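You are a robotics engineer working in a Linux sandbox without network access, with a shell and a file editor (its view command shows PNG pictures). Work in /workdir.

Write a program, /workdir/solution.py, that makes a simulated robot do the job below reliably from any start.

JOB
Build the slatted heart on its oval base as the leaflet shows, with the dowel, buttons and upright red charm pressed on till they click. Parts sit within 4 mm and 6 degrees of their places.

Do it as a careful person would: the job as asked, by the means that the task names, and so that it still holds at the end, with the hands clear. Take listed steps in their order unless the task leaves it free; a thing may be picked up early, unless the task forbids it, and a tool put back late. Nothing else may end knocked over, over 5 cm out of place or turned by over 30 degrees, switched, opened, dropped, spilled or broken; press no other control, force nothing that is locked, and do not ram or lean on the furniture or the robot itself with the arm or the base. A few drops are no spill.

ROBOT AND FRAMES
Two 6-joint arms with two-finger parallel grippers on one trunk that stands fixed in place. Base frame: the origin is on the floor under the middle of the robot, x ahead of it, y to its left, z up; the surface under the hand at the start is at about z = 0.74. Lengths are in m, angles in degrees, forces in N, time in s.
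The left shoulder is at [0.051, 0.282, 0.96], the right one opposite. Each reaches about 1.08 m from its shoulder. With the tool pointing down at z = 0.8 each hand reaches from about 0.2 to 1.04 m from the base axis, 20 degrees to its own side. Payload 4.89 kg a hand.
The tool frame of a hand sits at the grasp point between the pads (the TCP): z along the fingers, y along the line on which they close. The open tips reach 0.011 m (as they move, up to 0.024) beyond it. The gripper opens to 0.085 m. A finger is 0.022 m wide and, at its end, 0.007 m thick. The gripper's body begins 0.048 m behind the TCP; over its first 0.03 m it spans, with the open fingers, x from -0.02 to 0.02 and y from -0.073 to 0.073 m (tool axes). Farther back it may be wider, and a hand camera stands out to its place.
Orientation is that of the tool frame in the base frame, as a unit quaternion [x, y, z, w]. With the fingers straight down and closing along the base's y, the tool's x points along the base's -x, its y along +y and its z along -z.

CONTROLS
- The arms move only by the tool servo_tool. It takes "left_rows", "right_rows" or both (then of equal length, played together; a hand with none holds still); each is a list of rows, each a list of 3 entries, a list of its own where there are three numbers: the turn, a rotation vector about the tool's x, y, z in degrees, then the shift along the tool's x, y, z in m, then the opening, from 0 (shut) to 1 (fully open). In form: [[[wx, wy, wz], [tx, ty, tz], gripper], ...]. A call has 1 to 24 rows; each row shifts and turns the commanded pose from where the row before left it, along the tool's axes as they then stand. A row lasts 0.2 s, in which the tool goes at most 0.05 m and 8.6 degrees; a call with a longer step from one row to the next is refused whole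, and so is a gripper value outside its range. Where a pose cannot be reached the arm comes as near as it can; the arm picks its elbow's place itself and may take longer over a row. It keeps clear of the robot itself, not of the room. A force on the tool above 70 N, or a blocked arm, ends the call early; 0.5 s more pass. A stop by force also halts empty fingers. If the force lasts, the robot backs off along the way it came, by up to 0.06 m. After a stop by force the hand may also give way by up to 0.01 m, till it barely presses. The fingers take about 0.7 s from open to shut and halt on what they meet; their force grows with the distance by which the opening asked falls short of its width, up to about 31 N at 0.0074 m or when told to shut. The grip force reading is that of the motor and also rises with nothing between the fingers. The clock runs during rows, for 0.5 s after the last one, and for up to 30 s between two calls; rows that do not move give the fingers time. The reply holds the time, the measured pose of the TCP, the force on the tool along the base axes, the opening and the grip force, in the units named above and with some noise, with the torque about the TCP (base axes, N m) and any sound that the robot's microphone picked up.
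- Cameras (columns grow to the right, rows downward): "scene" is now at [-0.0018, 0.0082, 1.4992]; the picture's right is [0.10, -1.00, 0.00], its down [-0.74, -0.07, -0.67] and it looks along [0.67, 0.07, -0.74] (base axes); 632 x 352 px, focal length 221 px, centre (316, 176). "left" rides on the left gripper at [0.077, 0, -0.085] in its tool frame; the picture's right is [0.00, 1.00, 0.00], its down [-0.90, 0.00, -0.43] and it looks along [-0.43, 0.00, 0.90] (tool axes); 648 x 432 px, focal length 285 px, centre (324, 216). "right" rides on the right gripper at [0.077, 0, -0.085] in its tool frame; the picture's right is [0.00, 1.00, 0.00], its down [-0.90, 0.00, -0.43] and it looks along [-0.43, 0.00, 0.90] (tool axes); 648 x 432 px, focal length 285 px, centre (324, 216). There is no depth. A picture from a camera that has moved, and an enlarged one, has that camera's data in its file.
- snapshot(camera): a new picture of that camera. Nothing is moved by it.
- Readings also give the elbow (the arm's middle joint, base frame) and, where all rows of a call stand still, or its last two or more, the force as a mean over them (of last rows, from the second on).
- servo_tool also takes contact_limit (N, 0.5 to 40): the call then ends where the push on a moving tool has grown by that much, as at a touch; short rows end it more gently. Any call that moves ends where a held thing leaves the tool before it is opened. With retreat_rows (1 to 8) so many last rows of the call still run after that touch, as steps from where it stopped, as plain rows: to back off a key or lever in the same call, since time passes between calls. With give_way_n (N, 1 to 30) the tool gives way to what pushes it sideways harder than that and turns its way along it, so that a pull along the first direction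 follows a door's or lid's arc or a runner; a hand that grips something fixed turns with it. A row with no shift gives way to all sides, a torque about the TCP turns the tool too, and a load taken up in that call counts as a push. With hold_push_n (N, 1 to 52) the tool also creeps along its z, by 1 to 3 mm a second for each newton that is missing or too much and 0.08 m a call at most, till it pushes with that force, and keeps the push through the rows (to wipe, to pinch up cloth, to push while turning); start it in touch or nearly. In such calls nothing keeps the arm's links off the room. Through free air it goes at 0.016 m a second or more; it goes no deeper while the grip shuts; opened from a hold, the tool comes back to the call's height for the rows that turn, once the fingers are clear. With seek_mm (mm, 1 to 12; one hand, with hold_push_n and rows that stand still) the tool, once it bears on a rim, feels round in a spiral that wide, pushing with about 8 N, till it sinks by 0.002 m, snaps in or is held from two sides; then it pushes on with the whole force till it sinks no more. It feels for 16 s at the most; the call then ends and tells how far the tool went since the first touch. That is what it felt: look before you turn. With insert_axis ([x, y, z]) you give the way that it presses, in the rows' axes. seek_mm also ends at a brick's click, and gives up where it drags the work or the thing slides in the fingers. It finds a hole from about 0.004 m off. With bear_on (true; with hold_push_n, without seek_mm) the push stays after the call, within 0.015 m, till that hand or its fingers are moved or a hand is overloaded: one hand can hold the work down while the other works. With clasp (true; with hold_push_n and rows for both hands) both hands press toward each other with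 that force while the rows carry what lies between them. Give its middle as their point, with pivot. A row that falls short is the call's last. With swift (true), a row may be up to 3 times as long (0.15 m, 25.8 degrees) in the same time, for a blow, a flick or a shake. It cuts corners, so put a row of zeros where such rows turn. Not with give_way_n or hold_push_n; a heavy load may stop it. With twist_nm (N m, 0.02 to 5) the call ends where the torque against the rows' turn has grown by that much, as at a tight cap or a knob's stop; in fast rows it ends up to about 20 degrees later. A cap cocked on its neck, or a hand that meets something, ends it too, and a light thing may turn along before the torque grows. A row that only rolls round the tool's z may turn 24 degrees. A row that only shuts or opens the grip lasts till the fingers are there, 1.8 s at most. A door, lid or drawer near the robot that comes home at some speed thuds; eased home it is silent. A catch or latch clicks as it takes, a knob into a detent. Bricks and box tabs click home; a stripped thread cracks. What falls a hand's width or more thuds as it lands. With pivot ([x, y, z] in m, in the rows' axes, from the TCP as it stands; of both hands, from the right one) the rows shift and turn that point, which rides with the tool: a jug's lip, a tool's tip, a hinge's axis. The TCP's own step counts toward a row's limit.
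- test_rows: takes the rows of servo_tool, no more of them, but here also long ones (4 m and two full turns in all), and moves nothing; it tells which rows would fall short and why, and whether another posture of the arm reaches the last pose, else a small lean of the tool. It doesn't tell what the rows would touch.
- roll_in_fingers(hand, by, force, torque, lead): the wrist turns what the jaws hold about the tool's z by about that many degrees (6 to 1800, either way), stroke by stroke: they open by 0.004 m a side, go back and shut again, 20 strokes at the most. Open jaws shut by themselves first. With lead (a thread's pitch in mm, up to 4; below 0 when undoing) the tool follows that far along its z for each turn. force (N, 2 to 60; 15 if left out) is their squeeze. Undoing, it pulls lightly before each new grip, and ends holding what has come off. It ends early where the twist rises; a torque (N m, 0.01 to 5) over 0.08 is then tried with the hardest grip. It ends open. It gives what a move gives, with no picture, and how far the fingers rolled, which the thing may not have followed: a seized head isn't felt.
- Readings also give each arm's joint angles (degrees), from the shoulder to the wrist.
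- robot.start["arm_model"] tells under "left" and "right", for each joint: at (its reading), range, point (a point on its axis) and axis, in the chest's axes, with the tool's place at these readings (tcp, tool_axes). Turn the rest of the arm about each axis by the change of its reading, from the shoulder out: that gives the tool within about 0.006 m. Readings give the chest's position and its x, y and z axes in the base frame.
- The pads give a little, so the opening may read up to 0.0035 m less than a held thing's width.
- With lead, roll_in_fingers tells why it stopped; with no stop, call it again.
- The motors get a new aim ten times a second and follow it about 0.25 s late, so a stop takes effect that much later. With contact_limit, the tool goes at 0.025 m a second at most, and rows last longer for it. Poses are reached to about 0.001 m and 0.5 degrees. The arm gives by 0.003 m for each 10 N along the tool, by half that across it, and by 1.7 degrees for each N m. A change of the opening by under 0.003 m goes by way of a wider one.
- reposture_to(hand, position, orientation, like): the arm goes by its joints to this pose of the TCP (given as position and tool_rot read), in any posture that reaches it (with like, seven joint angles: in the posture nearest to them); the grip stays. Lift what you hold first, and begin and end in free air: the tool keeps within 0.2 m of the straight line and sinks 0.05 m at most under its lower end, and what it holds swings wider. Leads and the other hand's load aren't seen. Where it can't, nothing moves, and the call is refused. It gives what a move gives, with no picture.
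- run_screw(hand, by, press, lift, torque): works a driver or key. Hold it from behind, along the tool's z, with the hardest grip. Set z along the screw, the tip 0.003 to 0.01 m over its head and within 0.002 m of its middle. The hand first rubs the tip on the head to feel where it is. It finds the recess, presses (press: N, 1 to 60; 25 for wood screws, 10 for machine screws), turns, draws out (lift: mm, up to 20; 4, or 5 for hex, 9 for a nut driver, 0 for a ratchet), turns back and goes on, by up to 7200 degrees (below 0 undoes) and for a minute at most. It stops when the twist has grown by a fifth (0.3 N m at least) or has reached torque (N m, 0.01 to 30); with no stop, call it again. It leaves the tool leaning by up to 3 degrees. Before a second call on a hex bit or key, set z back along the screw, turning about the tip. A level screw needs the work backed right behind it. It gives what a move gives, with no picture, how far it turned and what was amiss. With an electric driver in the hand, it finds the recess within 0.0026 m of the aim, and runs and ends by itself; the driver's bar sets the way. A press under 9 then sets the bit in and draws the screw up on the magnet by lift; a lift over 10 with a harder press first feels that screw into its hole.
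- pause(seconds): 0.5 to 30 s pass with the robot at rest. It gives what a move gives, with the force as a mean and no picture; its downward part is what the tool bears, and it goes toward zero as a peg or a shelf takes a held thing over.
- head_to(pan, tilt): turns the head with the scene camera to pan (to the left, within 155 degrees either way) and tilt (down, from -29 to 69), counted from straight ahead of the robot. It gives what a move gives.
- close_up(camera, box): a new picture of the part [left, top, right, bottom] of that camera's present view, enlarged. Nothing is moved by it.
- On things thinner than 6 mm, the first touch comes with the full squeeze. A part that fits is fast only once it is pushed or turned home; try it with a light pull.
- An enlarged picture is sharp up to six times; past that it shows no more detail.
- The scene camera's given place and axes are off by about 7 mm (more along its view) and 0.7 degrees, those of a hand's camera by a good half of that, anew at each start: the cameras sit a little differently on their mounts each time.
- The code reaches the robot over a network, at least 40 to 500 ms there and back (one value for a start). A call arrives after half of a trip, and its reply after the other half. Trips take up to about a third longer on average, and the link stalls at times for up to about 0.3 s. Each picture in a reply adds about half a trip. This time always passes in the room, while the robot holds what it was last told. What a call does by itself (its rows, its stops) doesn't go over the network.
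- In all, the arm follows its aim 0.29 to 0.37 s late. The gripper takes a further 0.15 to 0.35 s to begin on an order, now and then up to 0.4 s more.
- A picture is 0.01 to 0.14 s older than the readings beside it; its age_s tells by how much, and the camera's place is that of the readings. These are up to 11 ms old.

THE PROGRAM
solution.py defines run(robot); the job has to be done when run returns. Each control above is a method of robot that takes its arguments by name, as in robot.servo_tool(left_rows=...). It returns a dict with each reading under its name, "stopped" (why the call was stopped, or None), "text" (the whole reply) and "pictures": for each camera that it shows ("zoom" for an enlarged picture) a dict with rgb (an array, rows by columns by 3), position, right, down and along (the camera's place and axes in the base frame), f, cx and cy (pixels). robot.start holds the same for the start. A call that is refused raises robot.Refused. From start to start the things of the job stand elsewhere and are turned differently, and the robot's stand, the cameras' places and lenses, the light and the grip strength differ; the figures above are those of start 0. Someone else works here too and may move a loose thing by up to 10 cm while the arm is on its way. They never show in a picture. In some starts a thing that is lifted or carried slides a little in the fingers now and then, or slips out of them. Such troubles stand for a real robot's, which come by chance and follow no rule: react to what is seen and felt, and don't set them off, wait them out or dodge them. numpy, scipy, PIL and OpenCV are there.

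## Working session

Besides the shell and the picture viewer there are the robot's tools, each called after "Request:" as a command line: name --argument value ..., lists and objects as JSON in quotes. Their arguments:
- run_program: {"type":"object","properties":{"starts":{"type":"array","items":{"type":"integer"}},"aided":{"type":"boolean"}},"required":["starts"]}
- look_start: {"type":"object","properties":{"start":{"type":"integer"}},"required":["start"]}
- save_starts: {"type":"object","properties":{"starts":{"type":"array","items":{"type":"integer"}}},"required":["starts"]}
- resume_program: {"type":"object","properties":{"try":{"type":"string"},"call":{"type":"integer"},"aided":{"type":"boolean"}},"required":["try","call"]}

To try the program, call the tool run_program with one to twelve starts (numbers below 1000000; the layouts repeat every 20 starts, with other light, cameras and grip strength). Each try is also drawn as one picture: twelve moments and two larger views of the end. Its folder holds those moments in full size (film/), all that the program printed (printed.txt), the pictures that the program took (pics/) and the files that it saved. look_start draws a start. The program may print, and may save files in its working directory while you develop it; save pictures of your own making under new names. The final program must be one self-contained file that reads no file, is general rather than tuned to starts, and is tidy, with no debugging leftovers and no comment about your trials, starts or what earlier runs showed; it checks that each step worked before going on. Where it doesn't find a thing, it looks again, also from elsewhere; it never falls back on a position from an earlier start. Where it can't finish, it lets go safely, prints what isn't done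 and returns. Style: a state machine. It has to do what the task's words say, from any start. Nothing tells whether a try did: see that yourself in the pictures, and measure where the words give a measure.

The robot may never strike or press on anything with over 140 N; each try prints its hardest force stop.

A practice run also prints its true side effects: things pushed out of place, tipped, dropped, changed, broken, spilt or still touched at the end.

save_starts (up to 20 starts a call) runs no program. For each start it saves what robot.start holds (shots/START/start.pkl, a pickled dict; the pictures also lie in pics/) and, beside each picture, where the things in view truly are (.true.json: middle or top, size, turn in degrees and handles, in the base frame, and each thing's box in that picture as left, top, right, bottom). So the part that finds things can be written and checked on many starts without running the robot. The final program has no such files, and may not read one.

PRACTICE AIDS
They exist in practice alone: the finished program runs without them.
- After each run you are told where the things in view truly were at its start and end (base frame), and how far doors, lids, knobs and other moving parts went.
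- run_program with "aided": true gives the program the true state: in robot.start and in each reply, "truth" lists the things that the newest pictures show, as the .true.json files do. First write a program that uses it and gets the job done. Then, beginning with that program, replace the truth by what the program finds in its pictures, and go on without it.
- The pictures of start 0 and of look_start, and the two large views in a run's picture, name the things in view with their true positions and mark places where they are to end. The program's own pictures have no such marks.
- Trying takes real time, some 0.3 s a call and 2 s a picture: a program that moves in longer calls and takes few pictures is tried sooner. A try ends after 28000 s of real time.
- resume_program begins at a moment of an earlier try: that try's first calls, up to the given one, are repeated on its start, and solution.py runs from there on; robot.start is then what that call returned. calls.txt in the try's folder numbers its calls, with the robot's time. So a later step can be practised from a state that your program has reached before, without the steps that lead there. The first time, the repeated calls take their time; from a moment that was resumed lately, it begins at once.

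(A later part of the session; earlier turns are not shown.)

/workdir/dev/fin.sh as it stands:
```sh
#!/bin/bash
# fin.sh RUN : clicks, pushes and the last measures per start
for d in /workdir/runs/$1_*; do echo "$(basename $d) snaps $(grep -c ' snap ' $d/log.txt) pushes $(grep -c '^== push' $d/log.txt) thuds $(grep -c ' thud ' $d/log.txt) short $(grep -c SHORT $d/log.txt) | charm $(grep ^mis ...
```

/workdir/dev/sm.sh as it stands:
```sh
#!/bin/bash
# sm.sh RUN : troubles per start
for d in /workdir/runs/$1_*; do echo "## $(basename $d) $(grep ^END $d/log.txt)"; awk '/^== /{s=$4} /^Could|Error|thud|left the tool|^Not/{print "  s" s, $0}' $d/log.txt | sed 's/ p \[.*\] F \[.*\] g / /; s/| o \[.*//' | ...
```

Request:
run_program --starts '[62,63,64,67,70,75,77,78,80,81,89,94]'

```text
start 62: the program ran to its end; ended at 1657 s after 728 calls; force stops 0; side effects: none; picture: runs/057_start62/film.png
truly, at the start (base frame, m): oval base middle [0.35, 0.04, 0.749], turned -114.0 degrees; large bead middle [0.529, -0.273, 0.757], turned -139.0 degrees; large bead middle [0.245, -0.251, 0.752], turned -105.0 degrees; large bead middle [0.441, -0.198, 0.757], turned -83.0 degrees; batten frame middle [0.568, 0.018, 0.756], turned 1.0 degrees; white slat middle [0.513, 0.317, 0.756], turned -92.0 degrees; blue slat middle [0.378, 0.323, 0.756], turned -92.0 degrees; purple slat middle [0.438, 0.32, 0.76], turned -92.0 degrees; black slat middle [0.308, 0.326, 0.756], turned -92.0 degrees; square dowel middle [0.55, -0.39, 0.844], turned -90.0 degrees; wooden button middle [0.551, -0.421, 0.752], turned 138.0 degrees; wooden button middle [0.466, -0.121, 0.747], turned 90.0 degrees; wooden button middle [0.64, -0.383, 0.747], turned -10.0 degrees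; wooden button middle [0.539, -0.11, 0.747], turned -94.0 degrees; red heart charm middle [0.546, -0.213, 0.751], turned 33.0 degrees; heart leaflet middle [0.777, 0.054, 0.873], turned -102.0 degrees
truly, at the end (base frame, m): oval base middle [0.555, 0.058, 0.749], turned -91.0 degrees; large bead middle [0.555, 0.058, 0.8], turned -137.0 degrees; large bead middle [0.555, 0.058, 0.823], turned -160.0 degrees; large bead middle [0.556, 0.057, 0.777], turned -84.0 degrees; batten frame middle [0.548, 0.058, 0.953], turned -91.0 degrees; white slat middle [0.544, 0.059, 0.873], turned -91.0 degrees; blue slat middle [0.543, 0.059, 0.926], turned -91.0 degrees; purple slat middle [0.538, 0.059, 0.965], turned -91.0 degrees; black slat middle [0.541, 0.058, 1.016], turned -91.0 degrees; square dowel middle [0.555, 0.058, 0.844], turned 179.0 degrees; wooden button middle [0.534, 0.032, 0.892], turned -90.0 degrees; wooden button middle [0.531, 0.031, 1.009], turned 94.0 degrees; wooden button middle [0.533, 0.031, 0.926], turned 116.0 degrees; wooden button middle [0.532, 0.031, 0.965], turned 93.0 degrees; wooden button middle [0.533, 0.085, 0.965], turned 91.0 degrees; wooden button middle [0.535, 0.086, 0.892], turned -92.0 degrees
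END step 18 clicks 10 calls 728 t 1656.5

start 63: the program ran to its end; ended at 2432 s after 1216 calls; force stops 0; side effects: sh button5 on the floor; picture: runs/057_start63/film.png
truly, at the start (base frame, m): oval base middle [0.811, 0.024, 0.749], turned 171.0 degrees; large bead middle [1.027, -0.421, 0.752], turned -35.0 degrees; large bead middle [0.594, -0.315, 0.752], turned 67.0 degrees; large bead middle [0.729, -0.227, 0.757], turned -54.0 degrees; batten frame middle [0.84, -0.17, 0.761], turned -90.0 degrees; white slat middle [0.88, 0.361, 0.756], turned -98.0 degrees; blue slat middle [0.746, 0.379, 0.756], turned -98.0 degrees; purple slat middle [0.778, 0.161, 0.747], turned 8.0 degrees; black slat middle [0.677, 0.389, 0.756], turned -98.0 degrees; square dowel middle [0.9, -0.34, 0.844], turned -90.0 degrees; wooden button middle [0.691, -0.286, 0.752], turned 127.0 degrees; wooden button middle [0.825, -0.333, 0.752], turned -23.0 degrees; wooden button middle [0.683, 0.054, 0.747], turned -22.0 degrees; wooden button middle [0.865, -0.262, 0.752], turned -155.0 degrees; wooden button middle [0.656, -0.333, 0.752], turned 137.0 degrees; wooden button middle [0.778, -0.357, 0.752], turned 77.0 degrees
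truly, at the end (base frame, m): oval base middle [0.651, 0.014, 0.749], turned 89.0 degrees; large bead middle [0.651, 0.015, 0.823], turned 54.0 degrees; large bead middle [0.652, 0.014, 0.8], turned 136.0 degrees; large bead middle [0.651, 0.014, 0.777], turned -41.0 degrees; batten frame middle [0.644, 0.014, 0.953], turned -91.0 degrees; white slat middle [0.64, 0.014, 0.873], turned -91.0 degrees; blue slat middle [0.639, 0.014, 0.926], turned -91.0 degrees; purple slat middle [0.634, 0.013, 0.965], turned -91.0 degrees; black slat middle [0.637, 0.014, 1.016], turned -91.0 degrees; square dowel middle [0.651, 0.014, 0.844], turned -91.0 degrees; wooden button middle [0.629, 0.041, 0.965], turned 88.0 degrees; wooden button middle [0.63, 0.041, 0.926], turned 90.0 degrees; wooden button middle [0.631, 0.041, 0.892], turned 96.0 degrees; wooden button middle [0.629, -0.013, 0.926], turned -34.0 degrees; wooden button middle [0.627, -0.013, 1.009], turned 88.0 degrees; wooden button middle [0.145, 0.22, 0.007], turned -106.0 degrees
Not done: button, charm.
END step 16 clicks 8 calls 1216 t 2432.3

start 64: the program ran to its end; ended at 1475 s after 789 calls; force stops 0; side effects: none; picture: runs/057_start64/film.png
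truly, at the start (base frame, m): oval base middle [0.846, 0.047, 0.749], turned -87.0 degrees; large bead middle [0.911, -0.081, 0.752], turned -31.0 degrees; large bead middle [0.702, -0.43, 0.752], turned 64.0 degrees; large bead middle [1.056, -0.256, 0.752], turned -119.0 degrees; batten frame middle [0.679, -0.021, 0.756], turned -104.0 degrees; white slat middle [0.886, 0.347, 0.756], turned -103.0 degrees; blue slat middle [0.754, 0.376, 0.756], turned -103.0 degrees; purple slat middle [0.813, 0.363, 0.76], turned -103.0 degrees; black slat middle [0.686, 0.392, 0.756], turned -103.0 degrees; square dowel middle [0.9, -0.34, 0.844], turned -90.0 degrees; wooden button middle [0.734, -0.327, 0.752], turned 178.0 degrees; wooden button middle [0.603, -0.244, 0.747], turned -117.0 degrees; wooden button middle [0.644, -0.36, 0.752], turned 66.0 degrees; wooden button middle [0.691, 0.095, 0.747], turned 23.0 degrees; wooden button middle [0.763, -0.12, 0.752], turned 177.0 degrees; wooden button middle [0.854, -0.398, 0.747], turned -166.0 degrees
truly, at the end (base frame, m): oval base middle [0.647, 0.02, 0.749], turned -91.0 degrees; large bead middle [0.647, 0.02, 0.8], turned -30.0 degrees; large bead middle [0.647, 0.019, 0.777], turned -126.0 degrees; large bead middle [0.648, 0.02, 0.823], turned -45.0 degrees; batten frame middle [0.64, 0.02, 0.953], turned -91.0 degrees; white slat middle [0.636, 0.02, 0.873], turned -91.0 degrees; blue slat middle [0.635, 0.021, 0.926], turned -91.0 degrees; purple slat middle [0.631, 0.02, 0.965], turned -91.0 degrees; black slat middle [0.634, 0.02, 1.016], turned -91.0 degrees; square dowel middle [0.647, 0.02, 0.844], turned 0.0 degrees; wooden button middle [0.625, -0.007, 0.927], turned -90.0 degrees; wooden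 button middle [0.624, -0.007, 1.01], turned 67.0 degrees; wooden button middle [0.625, 0.047, 1.01], turned -90.0 degrees; wooden button middle [0.626, -0.007, 0.893], turned 89.0 degrees; wooden button middle [0.626, 0.047, 0.927], turned 89.0 degrees; wooden button middle [0.626, 0.047, 0.893], turned -91.0 degrees
END step 18 clicks 10 calls 789 t 1474.5

start 67: the program ran to its end; ended at 1538 s after 807 calls; force stops 0; side effects: none; picture: runs/057_start67/film.png
truly, at the start (base frame, m): oval base middle [0.797, 0.009, 0.749], turned -176.0 degrees; large bead middle [0.674, -0.273, 0.757], turned -79.0 degrees; large bead middle [0.822, -0.4, 0.752], turned -173.0 degrees; large bead middle [0.55, 0.013, 0.752], turned -62.0 degrees; batten frame middle [0.713, -0.157, 0.761], turned 83.0 degrees; white slat middle [0.799, 0.335, 0.756], turned -94.0 degrees; blue slat middle [0.664, 0.345, 0.756], turned -94.0 degrees; purple slat middle [0.725, 0.341, 0.76], turned -94.0 degrees; black slat middle [0.594, 0.35, 0.756], turned -94.0 degrees; square dowel middle [0.8, -0.34, 0.844], turned -90.0 degrees; wooden button middle [0.598, 0.061, 0.747], turned -158.0 degrees; wooden button middle [0.701, -0.485, 0.747], turned -125.0 degrees; wooden button middle [0.718, -0.4, 0.747], turned 162.0 degrees; wooden button middle [0.662, 0.038, 0.747], turned 153.0 degrees; wooden button middle [0.664, -0.008, 0.747], turned 0.0 degrees; wooden button middle [0.649, -0.231, 0.752], turned 27.0 degrees
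truly, at the end (base frame, m): oval base middle [0.593, 0.089, 0.749], turned -90.0 degrees; large bead middle [0.592, 0.089, 0.8], turned -54.0 degrees; large bead middle [0.593, 0.09, 0.823], turned 8.0 degrees; large bead middle [0.592, 0.09, 0.777], turned -40.0 degrees; batten frame middle [0.585, 0.089, 0.953], turned -90.0 degrees; white slat middle [0.582, 0.09, 0.873], turned -90.0 degrees; blue slat middle [0.581, 0.088, 0.926], turned -90.0 degrees; purple slat middle [0.576, 0.089, 0.965], turned -90.0 degrees; black slat middle [0.578, 0.089, 1.016], turned -90.0 degrees; square dowel middle [0.593, 0.089, 0.844], turned 90.0 degrees; wooden button middle [0.569, 0.061, 1.009], turned -93.0 degrees; wooden button middle [0.57, 0.116, 0.966], turned -88.0 degrees; wooden button middle [0.572, 0.062, 0.892], turned -89.0 degrees; wooden button middle [0.571, 0.116, 0.927], turned -89.0 degrees; wooden button middle [0.571, 0.062, 0.926], turned 92.0 degrees; wooden button middle [0.57, 0.062, 0.965], turned 92.0 degrees
END step 18 clicks 10 calls 807 t 1538.0

start 70: the program ran to its end; ended at 1785 s after 953 calls; force stops 0; side effects: none; picture: runs/057_start70/film.png
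truly, at the start (base frame, m): oval base middle [0.528, 0.156, 0.749], turned -72.0 degrees; large bead middle [0.62, 0.004, 0.752], turned -16.0 degrees; large bead middle [0.55, -0.206, 0.757], turned 167.0 degrees; large bead middle [0.391, 0.14, 0.752], turned 126.0 degrees; batten frame middle [0.277, 0.171, 0.756], turned 173.0 degrees; white slat middle [0.548, 0.422, 0.756], turned -91.0 degrees; blue slat middle [0.413, 0.424, 0.756], turned -91.0 degrees; purple slat middle [0.473, 0.423, 0.76], turned -91.0 degrees; black slat middle [0.342, 0.425, 0.756], turned -91.0 degrees; square dowel middle [0.55, -0.29, 0.844], turned -90.0 degrees; wooden button middle [0.46, -0.194, 0.752], turned -94.0 degrees; wooden button middle [0.427, -0.389, 0.747], turned 92.0 degrees; wooden button middle [0.462, -0.299, 0.752], turned 162.0 degrees; wooden button middle [0.416, -0.316, 0.752], turned -9.0 degrees; wooden button middle [0.243, -0.262, 0.747], turned -22.0 degrees; wooden button middle [0.289, -0.312, 0.752], turned -128.0 degrees
truly, at the end (base frame, m): oval base middle [0.56, 0.152, 0.749], turned -87.0 degrees; large bead middle [0.56, 0.152, 0.823], turned -15.0 degrees; large bead middle [0.56, 0.151, 0.777], turned 164.0 degrees; large bead middle [0.56, 0.152, 0.8], turned 128.0 degrees; batten frame middle [0.552, 0.153, 0.953], turned -88.0 degrees; white slat middle [0.549, 0.152, 0.873], turned -88.0 degrees; blue slat middle [0.547, 0.153, 0.926], turned -88.0 degrees; purple slat middle [0.543, 0.153, 0.965], turned -88.0 degrees; black slat middle [0.545, 0.153, 1.016], turned -88.0 degrees; square dowel middle [0.56, 0.152, 0.844], turned 2.0 degrees; wooden button middle [0.536, 0.125, 1.009], turned -88.0 degrees; wooden button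 middle [0.537, 0.179, 0.926], turned -88.0 degrees; wooden button middle [0.537, 0.125, 0.965], turned 91.0 degrees; wooden button middle [0.538, 0.179, 0.892], turned -88.0 degrees; wooden button middle [0.536, 0.179, 0.965], turned -90.0 degrees; wooden button middle [0.539, 0.125, 0.892], turned -92.0 degrees
END step 18 clicks 10 calls 953 t 1785.3

start 75: the program ran to its end; ended at 1412 s after 703 calls; force stops 0; side effects: none; picture: runs/057_start75/film.png
truly, at the start (base frame, m): oval base middle [0.543, 0.013, 0.749], turned -86.0 degrees; large bead middle [0.39, -0.349, 0.757], turned -168.0 degrees; large bead middle [0.398, -0.42, 0.752], turned 156.0 degrees; large bead middle [0.278, -0.065, 0.752], turned -144.0 degrees; batten frame middle [0.492, -0.216, 0.761], turned -27.0 degrees; white slat middle [0.545, 0.38, 0.756], turned -91.0 degrees; blue slat middle [0.297, 0.116, 0.743], turned -84.0 degrees; purple slat middle [0.47, 0.381, 0.76], turned -91.0 degrees; black slat middle [0.339, 0.383, 0.756], turned -91.0 degrees; square dowel middle [0.55, -0.34, 0.844], turned -90.0 degrees; wooden button middle [0.44, -0.013, 0.747], turned -81.0 degrees; wooden button middle [0.608, -0.142, 0.747], turned 55.0 degrees; wooden button middle [0.417, -0.08, 0.747], turned 131.0 degrees; wooden button middle [0.392, 0.056, 0.747], turned 116.0 degrees; wooden button middle [0.544, -0.456, 0.747], turned -70.0 degrees; red heart charm middle [0.342, -0.276, 0.751], turned 47.0 degrees
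truly, at the end (base frame, m): oval base middle [0.553, 0.116, 0.749], turned -91.0 degrees; large bead middle [0.552, 0.117, 0.823], turned -155.0 degrees; large bead middle [0.553, 0.116, 0.8], turned 7.0 degrees; large bead middle [0.554, 0.116, 0.777], turned -132.0 degrees; batten frame middle [0.545, 0.117, 0.953], turned -90.0 degrees; white slat middle [0.542, 0.117, 0.873], turned -90.0 degrees; blue slat middle [0.541, 0.117, 0.926], turned -90.0 degrees; purple slat middle [0.536, 0.117, 0.965], turned -89.0 degrees; black slat middle [0.539, 0.117, 1.016], turned -89.0 degrees; square dowel middle [0.553, 0.116, 0.844], turned 90.0 degrees; wooden button middle [0.529, 0.143, 1.009], turned -92.0 degrees; wooden button middle [0.53, 0.143, 0.965], turned -88.0 degrees; wooden button middle [0.532, 0.09, 0.892], turned -89.0 degrees; wooden button middle [0.531, 0.144, 0.926], turned -102.0 degrees; wooden button middle [0.53, 0.089, 0.965], turned -87.0 degrees; wooden button middle [0.529, 0.089, 1.009], turned 90.0 degrees
END step 18 clicks 10 calls 703 t 1412.0

start 77: the program ran to its end; ended at 1413 s after 812 calls; force stops 0; side effects: none; picture: runs/057_start77/film.png
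truly, at the start (base frame, m): oval base middle [0.615, -0.116, 0.749], turned 174.0 degrees; large bead middle [0.368, -0.219, 0.752], turned -129.0 degrees; large bead middle [0.572, -0.227, 0.752], turned 124.0 degrees; large bead middle [0.378, -0.299, 0.757], turned 47.0 degrees; batten frame middle [0.54, -0.32, 0.761], turned -90.0 degrees; white slat middle [0.573, 0.126, 0.756], turned -89.0 degrees; blue slat middle [0.438, 0.125, 0.756], turned -89.0 degrees; purple slat middle [0.498, 0.125, 0.76], turned -89.0 degrees; black slat middle [0.367, 0.124, 0.756], turned -89.0 degrees; square dowel middle [0.6, -0.49, 0.844], turned -90.0 degrees; wooden button middle [0.688, -0.418, 0.747], turned 45.0 degrees; wooden button middle [0.481, -0.469, 0.752], turned -40.0 degrees; wooden button middle [0.464, -0.146, 0.747], turned 46.0 degrees; wooden button middle [0.478, -0.105, 0.747], turned -84.0 degrees; wooden button middle [0.419, -0.22, 0.747], turned 124.0 degrees; red heart charm middle [0.298, -0.308, 0.746], turned -103.0 degrees
truly, at the end (base frame, m): oval base middle [0.571, -0.131, 0.749], turned 91.0 degrees; large bead middle [0.572, -0.131, 0.8], turned -157.0 degrees; large bead middle [0.572, -0.131, 0.823], turned 140.0 degrees; large bead middle [0.57, -0.131, 0.777], turned 37.0 degrees; batten frame middle [0.564, -0.131, 0.953], turned -89.0 degrees; white slat middle [0.56, -0.13, 0.873], turned -89.0 degrees; blue slat middle [0.559, -0.13, 0.926], turned -89.0 degrees; purple slat middle [0.554, -0.131, 0.965], turned -89.0 degrees; black slat middle [0.557, -0.131, 1.016], turned -89.0 degrees; square dowel middle [0.571, -0.131, 0.844], turned 1.0 degrees; wooden button middle [0.549, -0.104, 0.926], turned 92.0 degrees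; wooden button middle [0.548, -0.104, 0.965], turned -91.0 degrees; wooden button middle [0.551, -0.158, 0.892], turned -90.0 degrees; wooden button middle [0.55, -0.104, 0.892], turned -88.0 degrees; wooden button middle [0.547, -0.104, 1.009], turned -89.0 degrees; wooden button middle [0.55, -0.158, 0.926], turned 93.0 degrees
END step 18 clicks 10 calls 812 t 1412.5

start 78: the program ran to its end; ended at 1409 s after 749 calls; force stops 0; side effects: none; picture: runs/057_start78/film.png
truly, at the start (base frame, m): oval base middle [0.574, -0.023, 0.749], turned 177.0 degrees; large bead middle [0.633, -0.5, 0.752], turned -87.0 degrees; large bead middle [0.336, -0.149, 0.752], turned 172.0 degrees; large bead middle [0.731, -0.381, 0.752], turned 97.0 degrees; batten frame middle [0.484, -0.261, 0.761], turned 99.0 degrees; white slat middle [0.584, 0.269, 0.756], turned -79.0 degrees; blue slat middle [0.451, 0.244, 0.756], turned -79.0 degrees; purple slat middle [0.511, 0.255, 0.76], turned -79.0 degrees; black slat middle [0.382, 0.231, 0.756], turned -79.0 degrees; square dowel middle [0.6, -0.44, 0.844], turned -90.0 degrees; wooden button middle [0.432, -0.028, 0.747], turned -96.0 degrees; wooden button middle [0.425, -0.065, 0.747], turned -162.0 degrees; wooden button middle [0.438, -0.45, 0.752], turned 159.0 degrees; wooden button middle [0.619, -0.156, 0.747], turned -23.0 degrees; wooden button middle [0.629, -0.275, 0.752], turned -116.0 degrees; red heart charm middle [0.604, -0.369, 0.751], turned -127.0 degrees
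truly, at the end (base frame, m): oval base middle [0.561, 0.005, 0.749], turned 89.0 degrees; large bead middle [0.56, 0.005, 0.823], turned 79.0 degrees; large bead middle [0.561, 0.005, 0.777], turned -172.0 degrees; large bead middle [0.561, 0.004, 0.8], turned 113.0 degrees; batten frame middle [0.553, 0.005, 0.953], turned -91.0 degrees; white slat middle [0.55, 0.005, 0.873], turned -91.0 degrees; blue slat middle [0.549, 0.005, 0.926], turned -91.0 degrees; purple slat middle [0.544, 0.005, 0.965], turned -91.0 degrees; black slat middle [0.547, 0.005, 1.016], turned -91.0 degrees; square dowel middle [0.561, 0.005, 0.844], turned -1.0 degrees; wooden button middle [0.538, 0.032, 1.01], turned 87.0 degrees; wooden button middle [0.537, -0.022, 1.009], turned -92.0 degrees; wooden button middle [0.539, 0.032, 0.966], turned -82.0 degrees; wooden button middle [0.539, 0.032, 0.927], turned 90.0 degrees; wooden button middle [0.538, -0.022, 0.965], turned 89.0 degrees; wooden button middle [0.54, 0.032, 0.893], turned 88.0 degrees
END step 18 clicks 10 calls 749 t 1408.9

start 80: the program ran to its end; ended at 1537 s after 715 calls; force stops 0; side effects: none; picture: runs/057_start80/film.png
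truly, at the start (base frame, m): oval base middle [0.709, 0.045, 0.749], turned 173.0 degrees; large bead middle [0.658, -0.363, 0.757], turned -70.0 degrees; large bead middle [0.863, -0.278, 0.752], turned 15.0 degrees; large bead middle [0.517, -0.05, 0.752], turned 122.0 degrees; batten frame middle [0.715, -0.169, 0.761], turned 73.0 degrees; white slat middle [0.766, 0.333, 0.756], turned -95.0 degrees; blue slat middle [0.631, 0.345, 0.756], turned -95.0 degrees; purple slat middle [0.692, 0.339, 0.76], turned -95.0 degrees; black slat middle [0.561, 0.351, 0.756], turned -95.0 degrees; square dowel middle [0.8, -0.34, 0.844], turned -90.0 degrees; wooden button middle [0.864, -0.043, 0.747], turned 93.0 degrees; wooden button middle [0.56, -0.322, 0.752], turned -54.0 degrees; wooden button middle [0.733, -0.398, 0.747], turned -170.0 degrees; wooden button middle [0.948, -0.344, 0.747], turned -29.0 degrees; wooden button middle [0.826, -0.219, 0.752], turned -159.0 degrees; wooden button middle [0.589, -0.014, 0.747], turned -173.0 degrees
truly, at the end (base frame, m): oval base middle [0.598, 0.091, 0.749], turned 89.0 degrees; large bead middle [0.598, 0.091, 0.8], turned 110.0 degrees; large bead middle [0.598, 0.092, 0.823], turned 105.0 degrees; large bead middle [0.598, 0.092, 0.777], turned 121.0 degrees; batten frame middle [0.59, 0.091, 0.953], turned -90.0 degrees; white slat middle [0.587, 0.091, 0.873], turned -90.0 degrees; blue slat middle [0.585, 0.091, 0.926], turned -90.0 degrees; purple slat middle [0.581, 0.091, 0.965], turned -90.0 degrees; black slat middle [0.583, 0.09, 1.016], turned -90.0 degrees; square dowel middle [0.598, 0.091, 0.844], turned -90.0 degrees; wooden button middle [0.575, 0.064, 0.926], turned -89.0 degrees; wooden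 button middle [0.574, 0.118, 1.009], turned -93.0 degrees; wooden button middle [0.577, 0.118, 0.892], turned -91.0 degrees; wooden button middle [0.576, 0.118, 0.926], turned 89.0 degrees; wooden button middle [0.576, 0.064, 0.892], turned 91.0 degrees; wooden button middle [0.573, 0.064, 1.009], turned -81.0 degrees
END step 18 clicks 10 calls 715 t 1536.7

start 81: the program ran to its end; ended at 1237 s after 698 calls; force stops 0; side effects: none; picture: runs/057_start81/film.png
truly, at the start (base frame, m): oval base middle [0.539, -0.024, 0.749], turned 157.0 degrees; large bead middle [0.396, -0.379, 0.757], turned 121.0 degrees; large bead middle [0.71, -0.335, 0.752], turned 114.0 degrees; large bead middle [0.568, -0.332, 0.757], turned 120.0 degrees; batten frame middle [0.322, -0.074, 0.756], turned -91.0 degrees; white slat middle [0.509, 0.293, 0.756], turned -91.0 degrees; blue slat middle [0.373, 0.296, 0.756], turned -91.0 degrees; purple slat middle [0.434, 0.295, 0.76], turned -91.0 degrees; black slat middle [0.303, 0.297, 0.756], turned -91.0 degrees; square dowel middle [0.55, -0.39, 0.844], turned -90.0 degrees; wooden button middle [0.413, -0.242, 0.752], turned 144.0 degrees; wooden button middle [0.572, -0.172, 0.752], turned -135.0 degrees; wooden button middle [0.431, -0.466, 0.747], turned 135.0 degrees; wooden button middle [0.444, -0.378, 0.752], turned 28.0 degrees; wooden button middle [0.399, -0.302, 0.752], turned 10.0 degrees; wooden button middle [0.648, -0.302, 0.747], turned 68.0 degrees
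truly, at the end (base frame, m): oval base middle [0.554, -0.008, 0.749], turned 91.0 degrees; large bead middle [0.554, -0.008, 0.777], turned 75.0 degrees; large bead middle [0.553, -0.008, 0.8], turned 126.0 degrees; large bead middle [0.553, -0.008, 0.823], turned -151.0 degrees; batten frame middle [0.546, -0.008, 0.953], turned -90.0 degrees; white slat middle [0.543, -0.009, 0.873], turned -90.0 degrees; blue slat middle [0.541, -0.008, 0.926], turned -90.0 degrees; purple slat middle [0.536, -0.009, 0.965], turned -90.0 degrees; black slat middle [0.539, -0.008, 1.016], turned -90.0 degrees; square dowel middle [0.554, -0.008, 0.844], turned 0.0 degrees; wooden button middle [0.529, 0.019, 1.009], turned 91.0 degrees; wooden button middle [0.533, -0.035, 0.892], turned -92.0 degrees; wooden button middle [0.531, -0.035, 0.965], turned 88.0 degrees; wooden button middle [0.53, 0.019, 0.965], turned -91.0 degrees; wooden button middle [0.53, -0.035, 1.009], turned -91.0 degrees; wooden button middle [0.532, 0.019, 0.892], turned -89.0 degrees
END step 18 clicks 10 calls 698 t 1237.0

start 89: the program ran to its end; ended at 1266 s after 704 calls; force stops 0; side effects: none; picture: runs/057_start89/film.png
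truly, at the start (base frame, m): oval base middle [0.723, 0.021, 0.749], turned 78.0 degrees; large bead middle [0.614, -0.239, 0.757], turned -67.0 degrees; large bead middle [0.68, -0.337, 0.757], turned -101.0 degrees; large bead middle [0.548, -0.106, 0.752], turned -9.0 degrees; batten frame middle [0.525, 0.055, 0.756], turned -104.0 degrees; white slat middle [0.714, 0.296, 0.756], turned -95.0 degrees; blue slat middle [0.579, 0.308, 0.756], turned -95.0 degrees; purple slat middle [0.64, 0.303, 0.76], turned -95.0 degrees; black slat middle [0.509, 0.315, 0.756], turned -95.0 degrees; square dowel middle [0.75, -0.39, 0.844], turned -90.0 degrees; wooden button middle [0.722, -0.212, 0.752], turned -34.0 degrees; wooden button middle [0.464, -0.079, 0.747], turned -147.0 degrees; wooden button middle [0.764, -0.14, 0.747], turned 175.0 degrees; wooden button middle [0.633, -0.122, 0.747], turned -104.0 degrees; wooden button middle [0.852, -0.248, 0.747], turned -121.0 degrees; wooden button middle [0.529, -0.195, 0.752], turned 135.0 degrees
truly, at the end (base frame, m): oval base middle [0.575, 0.047, 0.749], turned 90.0 degrees; large bead middle [0.575, 0.047, 0.777], turned -56.0 degrees; large bead middle [0.574, 0.048, 0.823], turned -89.0 degrees; large bead middle [0.575, 0.047, 0.8], turned -20.0 degrees; batten frame middle [0.567, 0.047, 0.953], turned -91.0 degrees; white slat middle [0.564, 0.047, 0.873], turned -91.0 degrees; blue slat middle [0.563, 0.047, 0.926], turned -91.0 degrees; purple slat middle [0.558, 0.047, 0.965], turned -90.0 degrees; black slat middle [0.561, 0.047, 1.016], turned -91.0 degrees; square dowel middle [0.575, 0.047, 0.844], turned 0.0 degrees; wooden button middle [0.553, 0.02, 0.926], turned 98.0 degrees; wooden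 button middle [0.551, 0.074, 1.01], turned -90.0 degrees; wooden button middle [0.553, 0.021, 0.892], turned -91.0 degrees; wooden button middle [0.552, 0.02, 0.965], turned -91.0 degrees; wooden button middle [0.554, 0.075, 0.893], turned -92.0 degrees; wooden button middle [0.552, 0.074, 0.966], turned 88.0 degrees
END step 18 clicks 10 calls 704 t 1266.2

start 94: the program ran to its end; ended at 1251 s after 707 calls; force stops 0; side effects: none; picture: runs/057_start94/film.png
truly, at the start (base frame, m): oval base middle [0.58, 0.004, 0.749], turned 27.0 degrees; large bead middle [0.345, -0.157, 0.752], turned 102.0 degrees; large bead middle [0.776, -0.299, 0.752], turned -103.0 degrees; large bead middle [0.391, -0.473, 0.752], turned -73.0 degrees; batten frame middle [0.59, -0.22, 0.761], turned -90.0 degrees; white slat middle [0.627, 0.295, 0.756], turned -98.0 degrees; blue slat middle [0.493, 0.315, 0.756], turned -98.0 degrees; purple slat middle [0.553, 0.306, 0.76], turned -98.0 degrees; black slat middle [0.424, 0.325, 0.756], turned -98.0 degrees; square dowel middle [0.65, -0.39, 0.844], turned -90.0 degrees; wooden button middle [0.546, -0.328, 0.752], turned -30.0 degrees; wooden button middle [0.395, 0.041, 0.747], turned 84.0 degrees; wooden button middle [0.592, -0.122, 0.747], turned -36.0 degrees; wooden button middle [0.407, -0.108, 0.747], turned -171.0 degrees; red heart charm middle [0.516, -0.5, 0.746], turned 53.0 degrees; button tray middle [0.535, -0.295, 0.748], turned -90.0 degrees
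truly, at the end (base frame, m): oval base middle [0.558, 0.046, 0.749], turned 90.0 degrees; large bead middle [0.558, 0.047, 0.823], turned 45.0 degrees; large bead middle [0.558, 0.047, 0.8], turned -90.0 degrees; large bead middle [0.559, 0.046, 0.777], turned 126.0 degrees; batten frame middle [0.551, 0.046, 0.953], turned -91.0 degrees; white slat middle [0.547, 0.046, 0.873], turned -91.0 degrees; blue slat middle [0.546, 0.046, 0.926], turned -91.0 degrees; purple slat middle [0.541, 0.047, 0.965], turned -91.0 degrees; black slat middle [0.544, 0.046, 1.016], turned -91.0 degrees; square dowel middle [0.558, 0.046, 0.844], turned 179.0 degrees; wooden button middle [0.537, 0.073, 0.892], turned -90.0 degrees; wooden button middle [0.536, 0.073, 0.965], turned -91.0 degrees; wooden button middle [0.535, 0.019, 0.965], turned 89.0 degrees; wooden button middle [0.536, 0.019, 0.926], turned -85.0 degrees; wooden button middle [0.535, 0.073, 1.009], turned 89.0 degrees; wooden button middle [0.537, 0.019, 0.892], turned 88.0 degrees
END step 18 clicks 10 calls 707 t 1251.0
```

```bash
cd /workdir; dev/sm.sh 057 20; dev/fin.sh 057
```

```text
## 057_start62 END step 18 clicks 10 calls 728 t 1656.5
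## 057_start63 END step 16 clicks 8 calls 1216 t 2432.3
      1   s13    #639 t1156.6 r n1 0.0233 thud, thud   
      1   s13 Could not see that the part sits: the button is not where it was.
     13   s16 Could not decide what comes next: the button is not where it was.
      1   s16 Not done: button, charm.
## 057_start64 END step 18 clicks 10 calls 789 t 1474.5
      1   s5 Could not put the part in its place: the white slat has slid too deep into the fingers.
## 057_start67 END step 18 clicks 10 calls 807 t 1538.0
      1   s4 Could not pick the next part up: the frame is not where it was.
## 057_start70 END step 18 clicks 10 calls 953 t 1785.3
      1   s0    #80 t126.7 r n1 0.0853 thud   
      1   s0 Could not see that the part sits: the dowel is not where it was.
      1   s2    #206 t354.8 r n12 0.019 thud STOP row 8 (  the held thing left the tool; the commanded pose is now the 
      1   s2 Could not put the part in its place: the bead is not where it was.
      1   s5 Could not put the part in its place: the white slat has slid too deep into the fingers.
      1   s7 Could not pick the next part up: the purple slat cannot be gripped like that where it lies.
      2   s16 Could not pick the next part up: the button cannot be gripped like that where it lies.
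## 057_start75 END step 18 clicks 10 calls 703 t 1412.0
## 057_start77 END step 18 clicks 10 calls 812 t 1412.5
      1   s1 Could not make room and set the stand where both arms can work on it: the bead is not where it was.
      2   s9 Could not put the part in its place: the button cannot be mounted as it is held.
## 057_start78 END step 18 clicks 10 calls 749 t 1408.9
      1   s0 Could not put the part in its place: the dowel does not go on.
      1   s11 Could not pick the next part up: the button is not where it was.
## 057_start80 END step 18 clicks 10 calls 715 t 1536.7
      1   s14 Could not pick the next part up: the button is not where it was.
## 057_start81 END step 18 clicks 10 calls 698 t 1237.0
## 057_start89 END step 18 clicks 10 calls 704 t 1266.2
## 057_start94 END step 18 clicks 10 calls 707 t 1251.0
      1   s6    #267 t452.2 l n16 0.0175  STOP row 1 (  the held thing left the tool; the commanded pose is now the 
      1   s6 Could not put the part in its place: the blue slat is not where it was.
057_start62 snaps 10 pushes 4 thuds 0 short 0 | charm misfit [1.4 0.8] | twist 0.93  | The heart is built. | 
057_start63 snaps 8 pushes 4 thuds 1 short 0 | charm misfit [0.1 0.1] |  | Not done: button, charm. | 
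057_start64 snaps 10 pushes 4 thuds 0 short 0 | charm misfit [0.6 0.5] | twist 0.49  | The heart is built. | 
057_start67 snaps 10 pushes 4 thuds 0 short 0 | charm misfit [0.5 0.2] | twist 0.30  | The heart is built. | 
057_start70 snaps 10 pushes 5 thuds 2 short 0 | charm misfit [0.6 0.4] | twist 1.46  | The heart is built. | 
057_start75 snaps 10 pushes 5 thuds 0 short 0 | charm misfit [0.7 0.7] | twist 2.13  | The heart is built. | 
057_start77 snaps 10 pushes 5 thuds 0 short 0 | charm misfit [0.1 1.6] | twist 0.47  | The heart is built. | 
057_start78 snaps 10 pushes 4 thuds 0 short 0 | charm misfit [0.6 0.5] | twist 0.40  | The heart is built. | 
057_start80 snaps 10 pushes 4 thuds 0 short 0 | charm misfit [0.5 0.1] | twist 1.07  | The heart is built. | 
057_start81 snaps 10 pushes 4 thuds 0 short 0 | charm misfit [0.1 0.4] | twist 0.31  | The heart is built. | 
057_start89 snaps 10 pushes 4 thuds 0 short 0 | charm misfit [0.6 0.3] | twist 0.53  | The heart is built. | 
057_start94 snaps 10 pushes 5 thuds 0 short 0 | charm misfit [0.3 0.2] | twist 0.05  | The heart is built. | 
```

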